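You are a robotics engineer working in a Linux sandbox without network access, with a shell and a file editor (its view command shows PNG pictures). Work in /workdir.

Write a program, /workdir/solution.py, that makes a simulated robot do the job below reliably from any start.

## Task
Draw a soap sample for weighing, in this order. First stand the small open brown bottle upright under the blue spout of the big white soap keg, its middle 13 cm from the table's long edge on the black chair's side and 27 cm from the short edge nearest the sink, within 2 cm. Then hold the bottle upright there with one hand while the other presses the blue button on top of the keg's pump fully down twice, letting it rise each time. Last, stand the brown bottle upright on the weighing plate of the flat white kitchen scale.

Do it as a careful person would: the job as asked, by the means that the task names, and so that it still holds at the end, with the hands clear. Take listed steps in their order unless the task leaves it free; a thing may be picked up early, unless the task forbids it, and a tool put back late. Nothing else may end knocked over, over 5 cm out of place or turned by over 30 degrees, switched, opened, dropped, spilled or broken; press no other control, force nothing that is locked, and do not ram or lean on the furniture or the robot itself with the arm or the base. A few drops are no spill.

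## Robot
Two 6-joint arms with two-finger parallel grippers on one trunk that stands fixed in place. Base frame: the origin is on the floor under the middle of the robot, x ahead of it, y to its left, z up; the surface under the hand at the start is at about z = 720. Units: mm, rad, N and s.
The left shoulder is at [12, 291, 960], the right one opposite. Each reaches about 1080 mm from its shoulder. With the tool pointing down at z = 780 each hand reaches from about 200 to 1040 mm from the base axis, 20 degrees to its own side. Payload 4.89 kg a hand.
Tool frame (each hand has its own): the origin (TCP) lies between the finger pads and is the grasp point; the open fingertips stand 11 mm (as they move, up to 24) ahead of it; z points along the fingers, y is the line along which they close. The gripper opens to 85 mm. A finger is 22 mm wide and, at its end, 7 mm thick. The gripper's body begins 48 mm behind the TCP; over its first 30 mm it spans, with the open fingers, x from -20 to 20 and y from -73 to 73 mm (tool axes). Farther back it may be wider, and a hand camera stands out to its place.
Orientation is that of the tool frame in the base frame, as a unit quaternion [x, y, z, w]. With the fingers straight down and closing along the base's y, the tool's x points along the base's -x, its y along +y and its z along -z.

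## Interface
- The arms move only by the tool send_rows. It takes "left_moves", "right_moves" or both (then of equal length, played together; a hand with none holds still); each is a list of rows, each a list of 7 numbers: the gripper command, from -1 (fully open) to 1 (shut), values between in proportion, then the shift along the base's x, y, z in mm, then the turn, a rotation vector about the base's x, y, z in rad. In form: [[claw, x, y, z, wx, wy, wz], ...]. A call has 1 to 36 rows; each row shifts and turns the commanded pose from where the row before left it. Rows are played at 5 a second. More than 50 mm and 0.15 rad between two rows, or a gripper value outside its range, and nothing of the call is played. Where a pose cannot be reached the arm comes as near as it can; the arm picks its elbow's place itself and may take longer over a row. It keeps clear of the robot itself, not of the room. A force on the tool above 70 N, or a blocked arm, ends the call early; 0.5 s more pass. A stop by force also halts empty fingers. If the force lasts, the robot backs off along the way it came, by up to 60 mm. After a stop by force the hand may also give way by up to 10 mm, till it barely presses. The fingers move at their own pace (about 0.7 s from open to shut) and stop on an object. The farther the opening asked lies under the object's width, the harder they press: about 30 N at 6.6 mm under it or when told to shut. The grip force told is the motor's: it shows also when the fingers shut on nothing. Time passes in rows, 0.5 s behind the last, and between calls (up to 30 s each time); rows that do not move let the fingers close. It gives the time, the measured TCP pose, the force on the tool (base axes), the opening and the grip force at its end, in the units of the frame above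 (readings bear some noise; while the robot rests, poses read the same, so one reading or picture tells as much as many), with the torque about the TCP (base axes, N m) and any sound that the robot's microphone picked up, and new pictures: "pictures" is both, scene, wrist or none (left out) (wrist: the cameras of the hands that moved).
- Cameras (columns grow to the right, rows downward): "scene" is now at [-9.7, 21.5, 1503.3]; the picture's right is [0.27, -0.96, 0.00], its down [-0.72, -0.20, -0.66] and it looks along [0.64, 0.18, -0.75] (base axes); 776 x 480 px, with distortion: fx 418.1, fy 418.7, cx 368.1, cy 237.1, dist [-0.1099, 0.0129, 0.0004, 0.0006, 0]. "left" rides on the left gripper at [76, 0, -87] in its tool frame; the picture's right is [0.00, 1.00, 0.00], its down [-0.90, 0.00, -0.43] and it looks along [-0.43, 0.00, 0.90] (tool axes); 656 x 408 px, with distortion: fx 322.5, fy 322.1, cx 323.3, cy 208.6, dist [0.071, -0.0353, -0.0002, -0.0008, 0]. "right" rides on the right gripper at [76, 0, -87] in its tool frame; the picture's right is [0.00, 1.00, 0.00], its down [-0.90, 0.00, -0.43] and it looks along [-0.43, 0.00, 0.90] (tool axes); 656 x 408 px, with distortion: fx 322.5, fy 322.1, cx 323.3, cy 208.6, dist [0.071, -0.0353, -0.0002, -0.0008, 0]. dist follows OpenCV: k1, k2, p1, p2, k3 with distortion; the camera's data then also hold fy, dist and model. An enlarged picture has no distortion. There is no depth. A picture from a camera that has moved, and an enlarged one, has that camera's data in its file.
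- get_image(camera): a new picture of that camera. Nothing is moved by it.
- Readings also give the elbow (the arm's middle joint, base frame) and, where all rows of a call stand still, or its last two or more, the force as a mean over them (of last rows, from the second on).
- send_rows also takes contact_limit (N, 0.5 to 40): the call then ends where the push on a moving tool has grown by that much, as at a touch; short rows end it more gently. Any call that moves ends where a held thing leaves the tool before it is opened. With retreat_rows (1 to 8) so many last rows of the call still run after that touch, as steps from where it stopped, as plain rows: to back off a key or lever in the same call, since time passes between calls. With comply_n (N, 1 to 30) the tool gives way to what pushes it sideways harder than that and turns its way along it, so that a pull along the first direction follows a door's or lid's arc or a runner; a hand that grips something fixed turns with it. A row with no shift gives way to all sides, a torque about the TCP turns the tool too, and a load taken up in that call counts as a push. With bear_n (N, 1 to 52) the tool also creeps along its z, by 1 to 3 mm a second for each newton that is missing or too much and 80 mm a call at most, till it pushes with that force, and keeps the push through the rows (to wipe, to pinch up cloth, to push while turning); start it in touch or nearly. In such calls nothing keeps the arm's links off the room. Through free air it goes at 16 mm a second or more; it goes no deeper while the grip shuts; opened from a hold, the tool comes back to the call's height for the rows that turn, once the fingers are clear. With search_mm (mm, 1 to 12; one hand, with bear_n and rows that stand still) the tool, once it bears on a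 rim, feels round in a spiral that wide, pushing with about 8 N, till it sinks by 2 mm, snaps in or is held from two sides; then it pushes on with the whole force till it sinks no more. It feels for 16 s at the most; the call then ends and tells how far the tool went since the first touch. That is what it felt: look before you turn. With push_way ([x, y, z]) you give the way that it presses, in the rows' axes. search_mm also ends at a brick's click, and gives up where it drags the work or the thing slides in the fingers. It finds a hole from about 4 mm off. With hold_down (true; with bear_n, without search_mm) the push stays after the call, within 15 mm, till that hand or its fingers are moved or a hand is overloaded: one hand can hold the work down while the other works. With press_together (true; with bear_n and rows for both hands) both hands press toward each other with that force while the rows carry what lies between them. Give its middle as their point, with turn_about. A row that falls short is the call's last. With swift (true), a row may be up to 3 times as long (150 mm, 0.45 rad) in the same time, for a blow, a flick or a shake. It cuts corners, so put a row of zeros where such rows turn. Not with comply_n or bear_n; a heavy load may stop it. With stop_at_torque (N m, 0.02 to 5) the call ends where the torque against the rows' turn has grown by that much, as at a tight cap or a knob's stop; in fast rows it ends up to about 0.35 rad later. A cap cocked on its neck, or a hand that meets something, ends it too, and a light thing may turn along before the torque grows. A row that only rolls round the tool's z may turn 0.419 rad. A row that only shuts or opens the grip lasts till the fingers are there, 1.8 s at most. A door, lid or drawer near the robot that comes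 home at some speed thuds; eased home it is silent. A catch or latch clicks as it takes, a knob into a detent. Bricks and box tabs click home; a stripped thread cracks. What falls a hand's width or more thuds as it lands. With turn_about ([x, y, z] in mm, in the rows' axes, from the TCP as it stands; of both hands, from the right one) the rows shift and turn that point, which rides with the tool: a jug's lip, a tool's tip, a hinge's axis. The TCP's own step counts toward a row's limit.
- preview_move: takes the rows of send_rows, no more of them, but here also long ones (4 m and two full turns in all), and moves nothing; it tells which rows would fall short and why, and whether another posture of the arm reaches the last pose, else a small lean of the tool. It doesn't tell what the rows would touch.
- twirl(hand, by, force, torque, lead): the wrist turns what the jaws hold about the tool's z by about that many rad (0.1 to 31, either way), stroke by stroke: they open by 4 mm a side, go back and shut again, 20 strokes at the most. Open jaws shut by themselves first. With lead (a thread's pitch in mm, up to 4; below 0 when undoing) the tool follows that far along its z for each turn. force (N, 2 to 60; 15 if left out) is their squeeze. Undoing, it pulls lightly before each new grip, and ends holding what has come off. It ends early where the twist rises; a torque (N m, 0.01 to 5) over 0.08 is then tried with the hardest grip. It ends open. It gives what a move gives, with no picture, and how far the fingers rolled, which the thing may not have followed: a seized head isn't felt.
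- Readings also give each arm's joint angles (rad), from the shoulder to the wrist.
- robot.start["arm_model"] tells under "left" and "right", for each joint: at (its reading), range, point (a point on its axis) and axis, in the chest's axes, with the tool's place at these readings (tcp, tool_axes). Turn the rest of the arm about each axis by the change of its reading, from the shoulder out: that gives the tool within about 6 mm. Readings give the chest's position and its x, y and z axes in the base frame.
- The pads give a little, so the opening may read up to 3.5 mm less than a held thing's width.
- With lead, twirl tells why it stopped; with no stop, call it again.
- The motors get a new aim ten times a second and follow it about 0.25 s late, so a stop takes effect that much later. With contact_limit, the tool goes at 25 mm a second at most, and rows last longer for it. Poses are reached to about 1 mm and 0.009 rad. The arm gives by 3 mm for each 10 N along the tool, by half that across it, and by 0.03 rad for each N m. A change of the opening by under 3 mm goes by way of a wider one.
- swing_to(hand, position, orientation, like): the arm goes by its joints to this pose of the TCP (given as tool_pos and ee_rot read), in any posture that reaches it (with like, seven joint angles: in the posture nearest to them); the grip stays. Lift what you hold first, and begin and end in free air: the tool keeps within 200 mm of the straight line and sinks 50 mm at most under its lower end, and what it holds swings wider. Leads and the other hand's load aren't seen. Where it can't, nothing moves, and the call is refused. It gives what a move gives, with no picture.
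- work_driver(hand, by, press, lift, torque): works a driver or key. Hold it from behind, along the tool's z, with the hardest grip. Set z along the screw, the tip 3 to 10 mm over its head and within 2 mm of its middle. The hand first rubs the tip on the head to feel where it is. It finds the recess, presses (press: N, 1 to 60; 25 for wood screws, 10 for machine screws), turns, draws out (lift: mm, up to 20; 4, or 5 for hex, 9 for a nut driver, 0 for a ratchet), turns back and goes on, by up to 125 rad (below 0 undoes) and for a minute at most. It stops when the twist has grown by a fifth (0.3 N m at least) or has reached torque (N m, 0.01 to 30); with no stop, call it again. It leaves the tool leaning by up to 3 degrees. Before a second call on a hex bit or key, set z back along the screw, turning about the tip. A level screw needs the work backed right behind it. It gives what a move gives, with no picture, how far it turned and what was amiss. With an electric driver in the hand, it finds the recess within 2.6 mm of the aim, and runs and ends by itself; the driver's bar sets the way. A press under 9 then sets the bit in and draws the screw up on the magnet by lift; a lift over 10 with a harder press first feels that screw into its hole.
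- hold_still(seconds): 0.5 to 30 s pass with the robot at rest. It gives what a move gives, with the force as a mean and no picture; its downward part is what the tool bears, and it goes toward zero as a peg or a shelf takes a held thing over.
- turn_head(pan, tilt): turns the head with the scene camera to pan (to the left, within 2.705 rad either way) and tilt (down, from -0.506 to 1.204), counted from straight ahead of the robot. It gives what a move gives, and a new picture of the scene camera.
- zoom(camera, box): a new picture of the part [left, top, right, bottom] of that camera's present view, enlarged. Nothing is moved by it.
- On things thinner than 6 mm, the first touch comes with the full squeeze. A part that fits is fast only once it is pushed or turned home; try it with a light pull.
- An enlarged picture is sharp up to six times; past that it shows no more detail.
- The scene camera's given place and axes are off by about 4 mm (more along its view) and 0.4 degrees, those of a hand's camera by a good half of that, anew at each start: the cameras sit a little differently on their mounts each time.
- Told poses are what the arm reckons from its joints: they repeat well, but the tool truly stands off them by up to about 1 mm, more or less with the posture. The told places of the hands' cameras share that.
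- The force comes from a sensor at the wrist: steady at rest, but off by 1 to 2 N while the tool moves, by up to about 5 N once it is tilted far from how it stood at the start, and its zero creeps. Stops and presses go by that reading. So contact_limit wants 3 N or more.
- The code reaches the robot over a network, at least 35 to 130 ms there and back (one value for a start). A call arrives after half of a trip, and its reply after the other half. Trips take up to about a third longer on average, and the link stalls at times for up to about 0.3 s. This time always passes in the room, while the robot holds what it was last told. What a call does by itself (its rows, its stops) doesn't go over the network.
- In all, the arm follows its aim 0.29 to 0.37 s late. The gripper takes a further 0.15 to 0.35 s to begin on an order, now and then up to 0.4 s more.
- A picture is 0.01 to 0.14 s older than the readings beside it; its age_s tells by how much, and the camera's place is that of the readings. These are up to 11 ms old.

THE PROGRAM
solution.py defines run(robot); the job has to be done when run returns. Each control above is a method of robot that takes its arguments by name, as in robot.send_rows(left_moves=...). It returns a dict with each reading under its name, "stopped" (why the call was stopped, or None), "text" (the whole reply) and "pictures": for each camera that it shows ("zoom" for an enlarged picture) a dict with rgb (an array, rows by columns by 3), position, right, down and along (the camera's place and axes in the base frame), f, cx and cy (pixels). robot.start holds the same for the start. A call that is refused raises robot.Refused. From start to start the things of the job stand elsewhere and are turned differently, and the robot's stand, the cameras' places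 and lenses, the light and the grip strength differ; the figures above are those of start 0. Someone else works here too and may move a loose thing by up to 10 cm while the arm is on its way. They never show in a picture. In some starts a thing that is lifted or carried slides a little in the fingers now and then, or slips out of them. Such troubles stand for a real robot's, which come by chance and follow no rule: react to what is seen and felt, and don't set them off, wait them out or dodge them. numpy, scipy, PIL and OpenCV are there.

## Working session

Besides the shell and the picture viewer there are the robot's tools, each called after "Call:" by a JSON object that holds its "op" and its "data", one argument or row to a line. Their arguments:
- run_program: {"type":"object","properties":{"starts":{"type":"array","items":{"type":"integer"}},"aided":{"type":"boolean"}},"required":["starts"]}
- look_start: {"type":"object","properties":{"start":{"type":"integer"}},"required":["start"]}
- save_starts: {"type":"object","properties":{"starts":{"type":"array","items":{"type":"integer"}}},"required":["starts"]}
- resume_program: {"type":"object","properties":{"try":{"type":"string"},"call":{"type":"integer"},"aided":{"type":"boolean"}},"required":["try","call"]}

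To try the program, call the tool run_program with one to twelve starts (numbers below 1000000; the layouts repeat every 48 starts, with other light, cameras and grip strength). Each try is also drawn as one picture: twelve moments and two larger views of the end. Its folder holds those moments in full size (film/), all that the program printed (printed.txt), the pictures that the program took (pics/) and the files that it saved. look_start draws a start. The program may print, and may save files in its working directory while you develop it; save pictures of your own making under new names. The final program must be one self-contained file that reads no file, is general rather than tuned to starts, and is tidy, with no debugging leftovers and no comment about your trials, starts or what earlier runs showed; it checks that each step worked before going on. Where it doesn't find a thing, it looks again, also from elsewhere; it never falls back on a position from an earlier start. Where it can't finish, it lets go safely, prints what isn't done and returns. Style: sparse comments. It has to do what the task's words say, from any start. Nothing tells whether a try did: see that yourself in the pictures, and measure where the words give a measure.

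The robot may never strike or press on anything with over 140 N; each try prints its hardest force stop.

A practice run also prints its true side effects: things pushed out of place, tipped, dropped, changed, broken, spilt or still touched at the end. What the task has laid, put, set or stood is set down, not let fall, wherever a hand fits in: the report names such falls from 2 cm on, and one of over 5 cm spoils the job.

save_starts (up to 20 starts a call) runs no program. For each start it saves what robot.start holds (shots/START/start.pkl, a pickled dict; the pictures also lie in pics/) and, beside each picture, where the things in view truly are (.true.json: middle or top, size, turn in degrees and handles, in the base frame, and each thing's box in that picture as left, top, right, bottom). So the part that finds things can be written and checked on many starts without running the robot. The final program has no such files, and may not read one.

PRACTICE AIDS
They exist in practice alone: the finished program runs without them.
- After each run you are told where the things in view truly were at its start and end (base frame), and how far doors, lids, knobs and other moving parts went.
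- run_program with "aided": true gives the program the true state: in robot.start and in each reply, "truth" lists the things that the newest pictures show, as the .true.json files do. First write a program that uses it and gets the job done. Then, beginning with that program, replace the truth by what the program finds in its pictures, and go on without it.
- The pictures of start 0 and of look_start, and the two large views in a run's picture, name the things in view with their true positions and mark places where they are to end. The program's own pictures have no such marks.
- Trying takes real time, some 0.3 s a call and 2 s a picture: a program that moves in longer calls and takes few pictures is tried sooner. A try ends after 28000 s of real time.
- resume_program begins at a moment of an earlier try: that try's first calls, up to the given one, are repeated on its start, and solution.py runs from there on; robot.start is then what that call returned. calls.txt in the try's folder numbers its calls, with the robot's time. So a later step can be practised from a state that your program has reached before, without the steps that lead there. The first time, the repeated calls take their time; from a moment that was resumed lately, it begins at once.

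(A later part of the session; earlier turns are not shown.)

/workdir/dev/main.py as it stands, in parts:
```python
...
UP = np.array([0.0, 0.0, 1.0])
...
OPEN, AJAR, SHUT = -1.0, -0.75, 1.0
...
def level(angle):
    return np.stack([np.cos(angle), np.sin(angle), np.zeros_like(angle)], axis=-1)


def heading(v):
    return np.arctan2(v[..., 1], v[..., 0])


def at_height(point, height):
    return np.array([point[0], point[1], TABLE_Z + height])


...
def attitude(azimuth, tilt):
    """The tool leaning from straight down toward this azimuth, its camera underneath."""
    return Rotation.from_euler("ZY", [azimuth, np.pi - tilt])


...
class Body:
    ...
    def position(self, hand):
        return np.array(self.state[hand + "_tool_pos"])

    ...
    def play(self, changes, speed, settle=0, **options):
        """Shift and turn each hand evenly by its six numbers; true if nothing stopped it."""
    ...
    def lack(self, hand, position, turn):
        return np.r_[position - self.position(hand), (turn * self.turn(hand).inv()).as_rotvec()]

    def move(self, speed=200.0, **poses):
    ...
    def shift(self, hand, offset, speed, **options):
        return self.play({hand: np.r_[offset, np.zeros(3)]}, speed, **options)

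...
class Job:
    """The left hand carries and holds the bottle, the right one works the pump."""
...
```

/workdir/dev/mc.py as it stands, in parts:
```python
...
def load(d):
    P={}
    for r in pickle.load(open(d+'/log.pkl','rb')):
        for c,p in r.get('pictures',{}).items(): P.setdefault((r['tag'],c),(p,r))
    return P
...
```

```bash
cd /workdir && cp dev/main.py dev/main_v3.py && python3 - <<'EOF'
import pickle,numpy as np,glob
np.set_printoptions(precision=2,suppress=True,linewidth=200)
s=pickle.load(open('shots/22/start.pkl','rb'))
for h in ('left','right'):
    print(h); 
    for k,v in s['arm_model'][h].items(): print(' ',k,v)
for n in (22,70,118,0,1,2,3,10,14):
    s=pickle.load(open(f'shots/{n}/start.pkl','rb'))
    print(n,s['left_tool_pos'],s['right_tool_pos'],s['left_ee_rot'],s['head pan, tilt'],s['chest axes'][0],s['left_joint angles'],s['right_joint angles'])
EOF
cat dev/mc.py | head -70
```

```text
left
  at [0.70913, 0.16947, 0.0, 1.09676, 1.26571, 1.57115, 0.71105]
  range [[-2.96706, 2.96706], [-1.65806, 1.95477], [0.0, 0.0], [0.03491, 2.86234], [-1.15192, 4.76475], [-2.96706, 2.96706], [-3.05433, 3.05433]]
  point [[60.0, 420.0, 0.0], [-29.9, 315.3, 0.0], [-29.9, 315.3, 0.0], [109.9, 368.0, 418.9], [393.7, 124.5, 536.5], [311.0, 28.1, 536.5], [386.8, -36.9, 436.4]]
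  axis [[0.0, 0.0, -1.0], [0.6512, 0.7589, 0.0], [0.0, 0.0, 0.0], [0.6512, 0.7589, 0.0], [-0.6512, -0.7589, 0.0], [0.7589, -0.6512, -0.0006], [0.0003, -0.0006, 1.0]]
  slides [False, False, False, False, False, False, False]
  tcp [386.8, -36.9, 294.4]
  tool_axes [[-1.0, -0.0019, 0.0003], [-0.0019, 1.0, 0.0006], [-0.0003, 0.0006, -1.0]]
right
  at [-0.59027, -0.51766, 0.0, 1.66173, 1.14511, 1.57132, -0.5887]
  range [[-2.96706, 2.96706], [-1.65806, 1.95477], [0.0, 0.0], [0.03491, 2.86234], [-1.15192, 4.76475], [-2.96706, 2.96706], [-3.05433, 3.05433]]
  point [[60.0, -420.0, 0.0], [136.8, -305.3, 0.0], [136.8, -305.3, 0.0], [-110.8, -297.2, 369.3], [185.7, -495.8, 531.5], [256.3, -390.2, 531.5], [339.5, -446.0, 431.6]]
  axis [[0.0, 0.0, 1.0], [0.5565, 0.8308, 0.0], [0.0, 0.0, 0.0], [0.5565, 0.8308, 0.0], [-0.5565, -0.8308, 0.0], [-0.8308, 0.5565, -0.0011], [0.0006, -0.001, -1.0]]
  slides [False, False, False, False, False, False, False]
  tcp [339.6, -446.1, 289.6]
  tool_axes [[-1.0, 0.0015, -0.0006], [0.0015, 1.0, -0.001], [0.0006, -0.001, -1.0]]
22 [386.7, -36.8, 1254.3] [339.6, -446.3, 1249.7] [-0.001, 1.0, 0.0, 0.0] [-0.682, 0.593] [1.0, 0.0, 0.0] [0.709, 0.169, 0.0, 1.096, 1.265, 1.571, 0.71] [-0.59, -0.518, 0.0, 1.662, 1.145, 1.571, -0.588]
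70 [383.4, -60.8, 1215.2] [277.0, -385.5, 1339.3] [0.0, 1.0, 0.0, 0.0] [-0.75, 0.766] [1.0, 0.0, 0.0] [0.745, 0.188, 0.0, 1.176, 1.367, 1.571, 0.745] [-0.497, -0.546, 0.0, 1.4, 0.853, 1.571, -0.494]
118 [386.9, -30.1, 1253.4] [272.0, -388.7, 1240.2] [0.0, 1.0, 0.0, 0.0] [-0.836, 0.757] [1.0, 0.0, 0.0] [0.7, 0.154, 0.0, 1.119, 1.272, 1.571, 0.7] [-0.531, -0.696, 0.0, 1.744, 1.049, 1.571, -0.531]
0 [349.4, 168.6, 1291.1] [431.3, -197.0, 1266.2] [0.0, 1.0, 0.0, 0.0] [0.274, 0.845] [1.0, -0.0004, 0.0] [0.358, -0.234, 0.0, 1.386, 1.15, 1.571, 0.358] [0.227, -0.14, 0.0, 1.379, 1.241, 1.571, 0.227]
1 [444.2, 165.6, 1215.4] [364.3, -133.8, 1302.3] [0.0, 1.0, -0.001, 0.0] [0.276, 0.808] [1.0, -0.0004, 0.0] [0.288, -0.105, 0.0, 1.484, 1.381, 1.571, 0.288] [0.429, -0.143, 0.0, 1.283, 1.141, 1.571, 0.429]
2 [369.1, 120.7, 1314.9] [336.6, -192.7, 1295.3] [0.0, 1.0, 0.0, 0.0] [0.164, 0.709] [1.0, 0.0, 0.0] [0.452, -0.099, 0.0, 1.211, 1.112, 1.571, 0.454] [0.304, -0.29, 0.0, 1.412, 1.122, 1.569, 0.304]
3 [353.9, 158.1, 1282.1] [343.1, -182.4, 1301.4] [0.0, 1.0, 0.0, 0.0] [-0.044, 0.67] [1.0, 0.0, 0.0] [0.38, -0.218, 0.0, 1.4, 1.18, 1.571, 0.38] [0.326, -0.257, 0.0, 1.372, 1.115, 1.569, 0.328]
10 [360.3, 143.6, 1324.2] [515.6, -220.0, 1215.2] [0.0, 1.0, 0.0, 0.0] [0.394, 0.991] [1.0, -0.0004, 0.0] [0.408, -0.143, 0.0, 1.22, 1.079, 1.571, 0.408] [0.141, -0.016, 0.0, 1.401, 1.388, 1.571, 0.143]
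14 [350.5, 167.9, 1309.5] [419.4, -220.9, 1256.0] [0.0, 1.0, 0.0, -0.001] [0.131, 0.548] [1.0, -0.0004, 0.0] [0.36, -0.211, 0.0, 1.316, 1.103, 1.571, 0.36] [0.175, -0.199, 0.0, 1.456, 1.257, 1.571, 0.175]
import sys,pickle,time
sys.path.insert(0,'dev')
from main import *
np.set_printoptions(precision=0,suppress=True,linewidth=200)
def load(d):
    P={}
    for r in pickle.load(open(d+'/log.pkl','rb')):
        for c,p in r.get('pictures',{}).items(): P.setdefault((r['tag'],c),(p,r))
    return P
cyl=[(0,-150,90,0,215,'keg'),(0,0,5.3,135,260,'spout'),(30,350,62,0,145,'jug'),(16,275,15,0,135,'jugh'),(-477,410,40,0,25,'funnel'),(-477,410,8,0,88,'funnel'),(-301,195,10,0,21,'key')]
cyl+=[(x,y,19,0,107,'soap') for x,y in((-290,-120),(-290,-200),(-215,-190))]
cyl+=[(x-820,y+60,19,0,105,'clear') for x,y in((592,363),(513,360),(512,431),(588,435),(593,502),(522,505),(590,575),(515,575))]
box=[(-45,170,31,46,32,'sponge'),(60,170,20,48,34,'brush'),(-215,250,110,85,18,'scale')]
def dist(p,flat=False,skip=()):
    o=[]
    for x,y,r,z0,z1,n in cyl:
        if n in skip: continue
        d=np.hypot(p[0]-x,p[1]-y)-r;dz=0 if flat else max(z0-p[2],p[2]-z1,0);o.append((np.hypot(max(d,0),dz) if dz else d,n))
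    for x,y,a,b,h,n in box:
        if n in skip: continue
        o.append((np.linalg.norm(np.maximum([abs(p[0]-x)-a,abs(p[1]-y)-b,0 if flat else p[2]-h],0)),n))
    return min(o)
rng=np.random.default_rng(int(sys.argv[1]));worst=[]
for d in ('0','15','9','8'):
    P=load('runs/006_start'+d);T=P['head','scene'][1]['T'];F=np.array(T['filling spot']['top']);st=P['start','scene'][1]
    arm=Arm(st['arm_model']['left'],np.array(st['chest position']))
    views=[View(P['survey','left'][0],True),View(P['survey','right'][0],True),View(P['head','scene'][0])]
    t0=time.time();room=Room(views,Keg(F+[0,-150,326],F+[0,0,135]),Scale(F+[-215,250,18],0.0),arm)
    def hand(foot,az,back=0,rise=0):
        o=[]
        for c,r in arm.spheres(*grip_pose(foot,az,back,rise)):
            q,n=dist(c-F);o.append((round(float(q-r)),n))
        return min(o)
    def check(foot,az,legs):
        h=b=(99,'')
        for f,a in legs:
            for s in np.linspace(0,1,4):
                p=foot+(f-foot)*s;h=min(h,hand(p,az+(a-az)*s));q,n=dist(p-F,True,('spout','key','scale') if p[2]>742 or room.scale.outside(p)<0 else('spout',));b=min(b,(round(float(q-20)),n))
            foot,az=f,a
        return h,b
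    az=room.grip_azimuth(F);az2=room.grip_azimuth(room.scale.plate);legs=room.route(F,az,room.scale.plate,az2)
    print(d,round(time.time()-t0,1),np.degrees([az,az2]),check(F,az,legs),hand(room.scale.plate,az2),' '.join(f'{f-F}' for f,a in legs) if d=='0' else '')
    for k in range(int(sys.argv[2])):
        while True:
            p=np.array([rng.uniform(-410,-30),rng.uniform(-135,150),0])
            if dist(p,True,('spout',))[0]<55: continue
            if k%2: p+=rng.uniform(30,100)*level(rng.uniform(0,6.3))
            if dist(p,True,('spout',))[0]>32: break
        foot=F+p;az=room.grip_azimuth(foot);g=min(hand(foot,az,b) for b in(0,30,60,90,130))
        legs=room.route(foot,az,F,np.radians(-42));h,b=check(foot,az,legs)
        worst.append(min(g[0],h[0],b[0]))
        if worst[-1]<8: print('  ',p[:2],round(np.degrees(az)),g,h,b,len(legs))
print(np.percentile(worst,[0,5,25,50]))
```

```bash
cd /workdir && cat > dev/probe.py <<'EOF'


def run(robot):
    job = Job(robot); b = job.body
    sh = job.arms["left"].shoulder
    F, P = np.array([608., -622, 720]), np.array([502., -728, 1065])
    b.move(right=(np.array([100., -850, 1300]), attitude(-1.0, 0.0)))
    for name, target, tilt in (("spot", F + 60 * UP, 45), ("spot", F + 90 * UP, 60), ("button", P, 73), ("button", P, 90)):
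        turn = attitude(heading(target - sh), np.radians(tilt))
        r = robot.preview_move(left_moves=[[-1.0, *b.lack("left", target, turn).tolist()]])
        print(name, tilt, r["text"][:330])
    target = F + 400 * UP - 40 * level(heading(F - sh))
    turn = attitude(heading(target - sh), np.radians(75))
    b.play({"left": b.lack("left", target, turn)}, 120.0, settle=3)
    print("aim", target.round(), "got", b.position("left"), "from mount", np.linalg.norm(b.position("left") - sh).round(), b.state["chest axes"][0], b.state["chest position"], b.state["left_joint angles"], b.state["text"][:200])
EOF
cat dev/main.py dev/probe.py > solution.py
```

```text
(no output)
```

Call:
{"op": "run_program", "data": {
  "starts": [22],
  "aided": true
}}

```text
start 22: the program ran to its end; ended at 9 s after 6 calls; force stops 0; side effects: none; picture: runs/015_start22/film.png
truly, at the start (base frame, mm): brown bottle middle [508.0, -346.0, 770.0], turned -29.0 degrees; filling spot top [608.0, -622.0, 720.0], turned 135.0 degrees; soap pump middle [502.0, -728.0, 1040.0], slid to -0.0 (shut 0.0, open 40.0); kitchen scale pan top [646.0, -306.0, 738.0], turned -135.0 degrees; bottle cap middle [318.0, -502.0, 817.0], turned 135.0 degrees
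truly, at the end (base frame, mm): brown bottle middle [508.0, -346.0, 770.0], turned -29.0 degrees; filling spot top [608.0, -622.0, 720.0], turned 135.0 degrees; soap pump middle [502.0, -728.0, 1040.0], slid to -0.0 (shut 0.0, open 40.0); kitchen scale pan top [646.0, -306.0, 738.0], turned -135.0 degrees; soap keg middle [526.0, -705.0, 855.0], turned 135.0 degrees; bottle cap middle [318.0, -502.0, 817.0], turned 135.0 degrees; bottle cap middle [322.0, -605.0, 817.0], turned 135.0 degrees; sponge middle [696.0, -470.0, 736.0]; nail brush middle [771.0, -544.0, 737.0], turned -140.0 degrees; small soap bottle middle [318.0, -502.0, 772.0], turned 135.0 degrees
truly, parts that move: soap pump slides from 0 (shut) to 40 (open) mm: -0 at the start, -0 to -0 on the way, -0 at the end
spot 45 left hand would fall short: row 1 (row 1: joint 3 at its end (1 is at the shoulder); short by 161.0 mm and 0.262 rad; no clear posture reaches the last pose from here)
spot 60 left hand would fall short: row 1 (row 1: joint 3 at its end (1 is at the shoulder); short by 123.0 mm and 0.244 rad; no clear posture reaches the last pose from here)
button 73 left hand would fall short: row 1 (row 1: joint 3 at its end (1 is at the shoulder); short by 186.0 mm and 0.419 rad; no clear posture reaches the last pose from here)
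button 90 left hand would fall short: row 1 (row 1: joint 3 at its end (1 is at the shoulder); short by 164.0 mm and 0.436 rad; no clear posture reaches the last pose from here)
aim [ 589. -587. 1120.] got [ 566.2 -521.8 1134.3] from mount 1083.0 [1.0, 0.0, 0.0] [-0.0, 0.0, 959.9] [0.937, 1.312, 0.0, 0.089, 2.576, 1.503, 0.052] t: 9.4
left_tool_pos: [566.2, -521.8, 1134.3]
left_ee_rot: [0.373, 0.744, -0.288, 0.475]
left_ft_force: [-0.2, 0.9, -3.9]
left_wrist_torque: [-0.67, -0.29, -0.05]
left_gripper_width: 85.1
left_grip_fo
```

```bash
cd /workdir && cp dev/main.py solution.py
```

```text
(no output)
```

Call:
{"op": "run_program", "data": {
  "starts": [29,30,31,32,33,34,35,36,37]
}}

```text
start 29: the program ran to its end; ended at 14 s after 7 calls; force stops 0; side effects: none; picture: runs/016_start29/film.png
truly, at the start (base frame, mm): brown bottle middle [502.0, 450.0, 770.0], turned -14.0 degrees; filling spot top [657.0, 644.0, 720.0], turned -135.0 degrees; soap pump middle [764.0, 538.0, 1040.0], slid to -0.0 (shut 0.0, open 40.0); kitchen scale pan top [341.0, 681.0, 738.0], turned -45.0 degrees
truly, at the end (base frame, mm): brown bottle middle [502.0, 450.0, 770.0], turned -14.0 degrees; filling spot top [657.0, 644.0, 720.0], turned -135.0 degrees; soap pump middle [764.0, 538.0, 1040.0], slid to -0.0 (shut 0.0, open 40.0); kitchen scale pan top [341.0, 681.0, 738.0], turned -45.0 degrees; bottle cap middle [594.0, 297.0, 817.0], turned -135.0 degrees; bottle cap middle [537.0, 354.0, 817.0], turned -135.0 degrees; kitchen scale tare button middle [307.0, 569.0, 739.0], slid to -0.0 (shut 0.0, open 2.0)
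truly, parts that move: soap pump slides from 0 (shut) to 40 (open) mm: -0 at the start, -0 to -0 on the way, -0 at the end; kitchen scale tare button slides from 0 (shut) to 2 (open) mm: -0 at the start, -0 to -0 on the way, -0 at the end
Not done: stand the bottle under the spout; press the pump twice; stand the bottle on the scale (a pose is out of reach).

start 30: the program ran to its end; ended at 157 s after 111 calls; force stops 0; side effects: none; picture: runs/016_start30/film.png
truly, at the start (base frame, mm): brown bottle middle [736.0, -87.0, 770.0], turned 90.0 degrees; filling spot top [870.0, -10.0, 720.0], turned -180.0 degrees; soap pump middle [870.0, -160.0, 1040.0], slid to -0.0 (shut 0.0, open 40.0); kitchen scale pan top [673.0, 240.0, 738.0], turned -90.0 degrees
truly, at the end (base frame, mm): brown bottle middle [675.0, 237.0, 788.0], turned 115.0 degrees; filling spot top [870.0, -10.0, 720.0], turned -180.0 degrees; soap pump middle [870.0, -160.0, 1040.0], slid to -0.0 (shut 0.0, open 40.0); kitchen scale pan top [673.0, 240.0, 738.0], turned -90.0 degrees; bottle cap middle [655.0, -200.0, 817.0], turned -180.0 degrees; bottle cap middle [580.0, -130.0, 817.0], turned -180.0 degrees; kitchen scale tare button middle [569.0, 185.0, 739.0], slid to -0.0 (shut 0.0, open 2.0); bottle cap middle [580.0, -210.0, 817.0], turned -180.0 degrees; soap keg middle [870.0, -127.0, 855.0], turned -180.0 degrees; kitchen scale middle [655.0, 240.0, 729.0], turned -90.0 degrees; small bottle middle [562.0, 410.0, 772.0], turned 60.0 degrees; small bottle middle [642.0, 413.0, 772.0], turned 100.0 degrees; small soap bottle middle [655.0, -200.0, 772.0], turned -180.0 degrees
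truly, parts that move: soap pump slides from 0 (shut) to 40 (open) mm: -0 at the start, -0 to 40 on the way, -0 at the end; kitchen scale tare button slides from 0 (shut) to 2 (open) mm: -0 at the start, -0 to -0 on the way, -0 at the end
The sample is drawn and stands on the scale.

start 31: the program ran to its end; ended at 168 s after 126 calls; force stops 0; side effects: none; picture: runs/016_start31/film.png
truly, at the start (base frame, mm): brown bottle middle [881.0, 42.0, 770.0], turned 147.0 degrees; filling spot top [920.0, -10.0, 720.0], turned -180.0 degrees; soap pump middle [920.0, -160.0, 1040.0], slid to -0.0 (shut 0.0, open 40.0); kitchen scale pan top [723.0, 240.0, 738.0], turned -90.0 degrees
truly, at the end (base frame, mm): brown bottle middle [719.0, 234.0, 788.0], turned 164.0 degrees; filling spot top [920.0, -10.0, 720.0], turned -180.0 degrees; soap pump middle [920.0, -160.0, 1040.0], slid to -0.0 (shut 0.0, open 40.0); kitchen scale pan top [723.0, 240.0, 738.0], turned -90.0 degrees; bottle cap middle [705.0, -200.0, 817.0], turned -180.0 degrees; kitchen scale tare button middle [619.0, 185.0, 739.0], slid to -0.0 (shut 0.0, open 2.0); bottle cap middle [630.0, -130.0, 817.0], turned -180.0 degrees; bottle cap middle [630.0, -210.0, 817.0], turned -180.0 degrees; soap keg middle [920.0, -127.0, 855.0], turned -180.0 degrees; kitchen scale middle [705.0, 240.0, 729.0], turned -90.0 degrees; small bottle middle [612.0, 410.0, 772.0], turned 60.0 degrees; small soap bottle middle [705.0, -200.0, 772.0], turned -180.0 degrees; small bottle middle [692.0, 413.0, 772.0], turned 100.0 degrees
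truly, parts that move: soap pump slides from 0 (shut) to 40 (open) mm: -0 at the start, -0 to 40 on the way, -0 at the end; kitchen scale tare button slides from 0 (shut) to 2 (open) mm: -0 at the start, -0 to -0 on the way, -0 at the end
The sample is drawn and stands on the scale.

start 32: the program ran to its end; ended at 163 s after 131 calls; force stops 0; side effects: none; picture: runs/016_start32/film.png
truly, at the start (base frame, mm): brown bottle middle [445.0, 115.0, 770.0], turned 122.0 degrees; filling spot top [820.0, -10.0, 720.0], turned 180.0 degrees; soap pump middle [820.0, -160.0, 1040.0], slid to -0.0 (shut 0.0, open 40.0); kitchen scale pan top [623.0, 240.0, 738.0], turned -90.0 degrees
truly, at the end (base frame, mm): brown bottle middle [618.0, 243.0, 788.0], turned 168.0 degrees; filling spot top [820.0, -10.0, 720.0], turned 180.0 degrees; soap pump middle [820.0, -160.0, 1040.0], slid to -0.0 (shut 0.0, open 40.0); kitchen scale pan top [623.0, 240.0, 738.0], turned -90.0 degrees; bottle cap middle [605.0, -200.0, 817.0], turned 180.0 degrees; bottle cap middle [530.0, -130.0, 817.0], turned 180.0 degrees; kitchen scale tare button middle [519.0, 185.0, 739.0], slid to -0.0 (shut 0.0, open 2.0); bottle cap middle [530.0, -210.0, 817.0], turned 180.0 degrees; soap keg middle [820.0, -127.0, 855.0], turned 180.0 degrees; kitchen scale middle [605.0, 240.0, 729.0], turned -90.0 degrees; small bottle middle [513.0, 410.0, 772.0], turned 60.0 degrees; small bottle middle [592.0, 413.0, 772.0], turned 100.0 degrees; small soap bottle middle [605.0, -200.0, 772.0], turned 180.0 degrees
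truly, parts that move: soap pump slides from 0 (shut) to 40 (open) mm: -0 at the start, -0 to 40 on the way, -0 at the end; kitchen scale tare button slides from 0 (shut) to 2 (open) mm: -0 at the start, -0 to -0 on the way, -0 at the end
The sample is drawn and stands on the scale.

start 33: the program ran to its end; ended at 185 s after 132 calls; force stops 0; side effects: none; picture: runs/016_start33/film.png
truly, at the start (base frame, mm): brown bottle middle [752.0, 67.0, 770.0], turned -142.0 degrees; filling spot top [870.0, -10.0, 720.0], turned -180.0 degrees; soap pump middle [870.0, -160.0, 1040.0], slid to -0.0 (shut 0.0, open 40.0); kitchen scale pan top [673.0, 240.0, 738.0], turned -90.0 degrees
truly, at the end (base frame, mm): brown bottle middle [672.0, 237.0, 788.0], turned -115.0 degrees; filling spot top [870.0, -10.0, 720.0], turned -180.0 degrees; soap pump middle [870.0, -160.0, 1040.0], slid to -0.0 (shut 0.0, open 40.0); kitchen scale pan top [673.0, 240.0, 738.0], turned -90.0 degrees; bottle cap middle [655.0, -200.0, 817.0], turned -180.0 degrees; bottle cap middle [580.0, -130.0, 817.0], turned -180.0 degrees; kitchen scale tare button middle [569.0, 185.0, 739.0], slid to -0.0 (shut 0.0, open 2.0); bottle cap middle [580.0, -210.0, 817.0], turned -180.0 degrees; soap keg middle [870.0, -127.0, 855.0], turned 180.0 degrees; kitchen scale middle [655.0, 240.0, 729.0], turned -90.0 degrees; small bottle middle [562.0, 410.0, 772.0], turned 60.0 degrees; small bottle middle [642.0, 413.0, 772.0], turned 100.0 degrees; small soap bottle middle [655.0, -200.0, 772.0], turned -180.0 degrees
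truly, parts that move: soap pump slides from 0 (shut) to 40 (open) mm: -0 at the start, -0 to 40 on the way, -0 at the end; kitchen scale tare button slides from 0 (shut) to 2 (open) mm: -0 at the start, -0 to -0 on the way, -0 at the end
The sample is drawn and stands on the scale.

start 34: the program ran to its end; ended at 166 s after 121 calls; force stops 0; side effects: none; picture: runs/016_start34/film.png
truly, at the start (base frame, mm): brown bottle middle [582.0, -63.0, 770.0], turned -86.0 degrees; filling spot top [920.0, -60.0, 720.0], turned 180.0 degrees; soap pump middle [920.0, -210.0, 1040.0], slid to -0.0 (shut 0.0, open 40.0); kitchen scale pan top [723.0, 190.0, 738.0], turned -90.0 degrees
truly, at the end (base frame, mm): brown bottle middle [718.0, 188.0, 788.0], turned -59.0 degrees; filling spot top [920.0, -60.0, 720.0], turned 180.0 degrees; soap pump middle [920.0, -210.0, 1040.0], slid to -0.0 (shut 0.0, open 40.0); kitchen scale pan top [723.0, 190.0, 738.0], turned -90.0 degrees; bottle cap middle [705.0, -250.0, 817.0], turned 180.0 degrees; bottle cap middle [630.0, -180.0, 817.0], turned 180.0 degrees; kitchen scale tare button middle [619.0, 135.0, 739.0], slid to -0.0 (shut 0.0, open 2.0); bottle cap middle [630.0, -260.0, 817.0], turned 180.0 degrees; soap keg middle [920.0, -177.0, 855.0], turned 180.0 degrees; kitchen scale middle [705.0, 190.0, 729.0], turned -90.0 degrees; small bottle middle [613.0, 360.0, 772.0], turned 60.0 degrees; small bottle middle [692.0, 363.0, 772.0], turned 100.0 degrees; small soap bottle middle [705.0, -250.0, 772.0], turned 180.0 degrees
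truly, parts that move: soap pump slides from 0 (shut) to 40 (open) mm: -0 at the start, -0 to 40 on the way, -0 at the end; kitchen scale tare button slides from 0 (shut) to 2 (open) mm: -0 at the start, -0 to -0 on the way, -0 at the end
The sample is drawn and stands on the scale.

start 35: the program ran to its end; ended at 173 s after 131 calls; force stops 0; side effects: none; picture: runs/016_start35/film.png
truly, at the start (base frame, mm): brown bottle middle [719.0, -60.0, 770.0], turned -150.0 degrees; filling spot top [920.0, -10.0, 720.0], turned 180.0 degrees; soap pump middle [920.0, -160.0, 1040.0], slid to -0.0 (shut 0.0, open 40.0); kitchen scale pan top [723.0, 240.0, 738.0], turned -90.0 degrees; bottle cap middle [630.0, -210.0, 817.0], turned 180.0 degrees; bottle cap middle [630.0, -130.0, 817.0], turned 180.0 degrees; bottle cap middle [705.0, -200.0, 817.0], turned 180.0 degrees
truly, at the end (base frame, mm): brown bottle middle [720.0, 243.0, 788.0], turned -126.0 degrees; filling spot top [920.0, -10.0, 720.0], turned 180.0 degrees; soap pump middle [920.0, -160.0, 1040.0], slid to -0.0 (shut 0.0, open 40.0); kitchen scale pan top [723.0, 240.0, 738.0], turned -90.0 degrees; bottle cap middle [705.0, -200.0, 817.0], turned 180.0 degrees; bottle cap middle [630.0, -130.0, 817.0], turned 180.0 degrees; kitchen scale tare button middle [619.0, 185.0, 739.0], slid to -0.0 (shut 0.0, open 2.0); bottle cap middle [630.0, -210.0, 817.0], turned 180.0 degrees; soap keg middle [920.0, -127.0, 855.0], turned 180.0 degrees; kitchen scale middle [705.0, 240.0, 729.0], turned -90.0 degrees; small bottle middle [613.0, 410.0, 772.0], turned 60.0 degrees; small bottle middle [692.0, 413.0, 772.0], turned 100.0 degrees; small soap bottle middle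 [705.0, -200.0, 772.0], turned 180.0 degrees
truly, parts that move: soap pump slides from 0 (shut) to 40 (open) mm: -0 at the start, -0 to 40 on the way, -0 at the end; kitchen scale tare button slides from 0 (shut) to 2 (open) mm: -0 at the start, -0 to -0 on the way, -0 at the end
The sample is drawn and stands on the scale.

start 36: the program ran to its end; ended at 150 s after 117 calls; force stops 0; side effects: none; picture: runs/016_start36/film.png
truly, at the start (base frame, mm): brown bottle middle [691.0, 41.0, 770.0], turned 29.0 degrees; filling spot top [920.0, -10.0, 720.0], turned 180.0 degrees; soap pump middle [920.0, -160.0, 1040.0], slid to -0.0 (shut 0.0, open 40.0); kitchen scale pan top [723.0, 240.0, 738.0], turned -90.0 degrees
truly, at the end (base frame, mm): brown bottle middle [724.0, 242.0, 788.0], turned 47.0 degrees; filling spot top [920.0, -10.0, 720.0], turned 180.0 degrees; soap pump middle [920.0, -160.0, 1040.0], slid to -0.0 (shut 0.0, open 40.0); kitchen scale pan top [723.0, 240.0, 738.0], turned -90.0 degrees; bottle cap middle [705.0, -200.0, 817.0], turned 180.0 degrees; bottle cap middle [630.0, -130.0, 817.0], turned 180.0 degrees; kitchen scale tare button middle [619.0, 185.0, 739.0], slid to -0.0 (shut 0.0, open 2.0); bottle cap middle [630.0, -210.0, 817.0], turned 180.0 degrees; soap keg middle [920.0, -127.0, 855.0], turned 180.0 degrees; kitchen scale middle [705.0, 240.0, 729.0], turned -90.0 degrees; small bottle middle [613.0, 410.0, 772.0], turned 60.0 degrees; small bottle middle [692.0, 413.0, 772.0], turned 100.0 degrees; small soap bottle middle [705.0, -200.0, 772.0], turned 180.0 degrees
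truly, parts that move: soap pump slides from 0 (shut) to 40 (open) mm: -0 at the start, -0 to 40 on the way, -0 at the end; kitchen scale tare button slides from 0 (shut) to 2 (open) mm: -0 at the start, -0 to -0 on the way, -0 at the end
The sample is drawn and stands on the scale.

start 37: the program ran to its end; ended at 162 s after 121 calls; force stops 0; side effects: none; picture: runs/016_start37/film.png
truly, at the start (base frame, mm): brown bottle middle [576.0, -51.0, 770.0], turned 156.0 degrees; filling spot top [870.0, -10.0, 720.0], turned 180.0 degrees; soap pump middle [870.0, -160.0, 1040.0], slid to -0.0 (shut 0.0, open 40.0); kitchen scale pan top [673.0, 240.0, 738.0], turned -90.0 degrees; bottle cap middle [580.0, -210.0, 817.0], turned 180.0 degrees
truly, at the end (base frame, mm): brown bottle middle [673.0, 234.0, 788.0], turned -167.0 degrees; filling spot top [870.0, -10.0, 720.0], turned 180.0 degrees; soap pump middle [870.0, -160.0, 1040.0], slid to -0.0 (shut 0.0, open 40.0); kitchen scale pan top [673.0, 240.0, 738.0], turned -90.0 degrees; bottle cap middle [655.0, -200.0, 817.0], turned 180.0 degrees; bottle cap middle [580.0, -130.0, 817.0], turned 180.0 degrees; kitchen scale tare button middle [569.0, 185.0, 739.0], slid to -0.0 (shut 0.0, open 2.0); bottle cap middle [580.0, -210.0, 817.0], turned 180.0 degrees; soap keg middle [870.0, -127.0, 855.0], turned 180.0 degrees; kitchen scale middle [655.0, 240.0, 729.0], turned -90.0 degrees; small bottle middle [563.0, 410.0, 772.0], turned 60.0 degrees; small soap bottle middle [655.0, -200.0, 772.0], turned 180.0 degrees; small bottle middle [642.0, 413.0, 772.0], turned 100.0 degrees
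truly, parts that move: soap pump slides from 0 (shut) to 40 (open) mm: -0 at the start, -0 to 40 on the way, -0 at the end; kitchen scale tare button slides from 0 (shut) to 2 (open) mm: -0 at the start, -0 to -0 on the way, -0 at the end
The sample is drawn and stands on the scale.
```

```bash
cd /workdir && cat > dev/probe.py <<'EOF'


def run(robot):
    job = Job(robot); b = job.body
    F = np.array([870., -10, 720])
    turn = attitude(np.radians(-10), np.radians(60))
    b.claw["left"] = SHUT
    tip = F + 150 * UP - turn.apply([0, 0, 24])
    b.move(right=(at_height([430, -380], 530), attitude(0, 0)))
    b.move(left=(tip + [-120, 0, 100], turn))
    b.move(left=(tip + [-25, 0, 0], turn))
    for k in range(5):
        ok = b.shift("left", np.array([8., 0, 0]), 10.0, settle=2, contact_limit=20.0)
        print(b.position("left"), b.state["left_ft_force"])
        if not ok or np.linalg.norm(b.state["left_ft_force"]) > 22: break
    b.shift("left", np.array([-100., 0, 0]), 80.0)
    b.move(left=(at_height([430, 380], 530), attitude(0, 0)))
EOF
cat dev/main.py dev/probe.py > solution.py
```

```text
(no output)
```

Call:
{"op": "run_program", "data": {
  "starts": [16],
  "aided": true
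}}

```text
start 16: the program ran to its end; ended at 24 s after 10 calls; force stops 0; side effects: none; picture: runs/017_start16/film.png
truly, at the start (base frame, mm): brown bottle middle [480.0, 108.0, 770.0], turned -144.0 degrees; filling spot top [870.0, -10.0, 720.0], turned 180.0 degrees; soap pump middle [870.0, -160.0, 1040.0], slid to -0.0 (shut 0.0, open 40.0); kitchen scale pan top [673.0, 240.0, 738.0], turned -90.0 degrees
truly, at the end (base frame, mm): brown bottle middle [480.0, 108.0, 770.0], turned -144.0 degrees; filling spot top [870.0, -10.0, 720.0], turned 180.0 degrees; soap pump middle [877.0, -159.0, 1040.0], slid to -0.0 (shut 0.0, open 40.0); kitchen scale pan top [673.0, 240.0, 738.0], turned -90.0 degrees
truly, parts that move: soap pump slides from 0 (shut) to 40 (open) mm: -0 at the start, -0 to -0 on the way, -0 at the end; kitchen scale tare button slides from 0 (shut) to 2 (open) mm: -0 at the start, -0 to -0 on the way, -0 at the end
[833.5  -5.8 881.9] [-2.1, 0.4, -1.8]
[839.4  -6.3 882. ] [-7.9, 1.3, -1.6]
[847.9  -6.7 883. ] [-7.0, 1.3, -1.0]
[855.7  -6.5 883.1] [-7.9, 1.5, 0.6]
[863.5  -6.8 882.8] [-8.4, 1.8, -0.4]
```

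```bash
cd /workdir && cp dev/main.py solution.py; python3 -c "
import json,glob
seen={}
for f in glob.glob('shots/*/pics/*.true.json'):
    d=json.load(open(f)); d=d if isinstance(d,list) else d.get('things',d)
    for x in d: seen.setdefault(x['name'],x)
for n in seen:
    if any(k in n for k in ('keg','pump','scale')): print(seen[n])"
```

```text
{'name': 'soap pump', 'centre': [820.0, -160.0, 1040.0], 'handles': [[820.0, -160.0, 1055.0]], 'moves': 'slides', 'axis': [0.0, 0.0, -1.0], 'now': -0.0, 'shut_open': [0.0, 40.0], 'box': [406, 170, 426, 197]}
{'name': 'kitchen scale pan', 'top': [623.0, 240.0, 738.0], 'size': [146.0, 140.0], 'yaw': -90.0}
```

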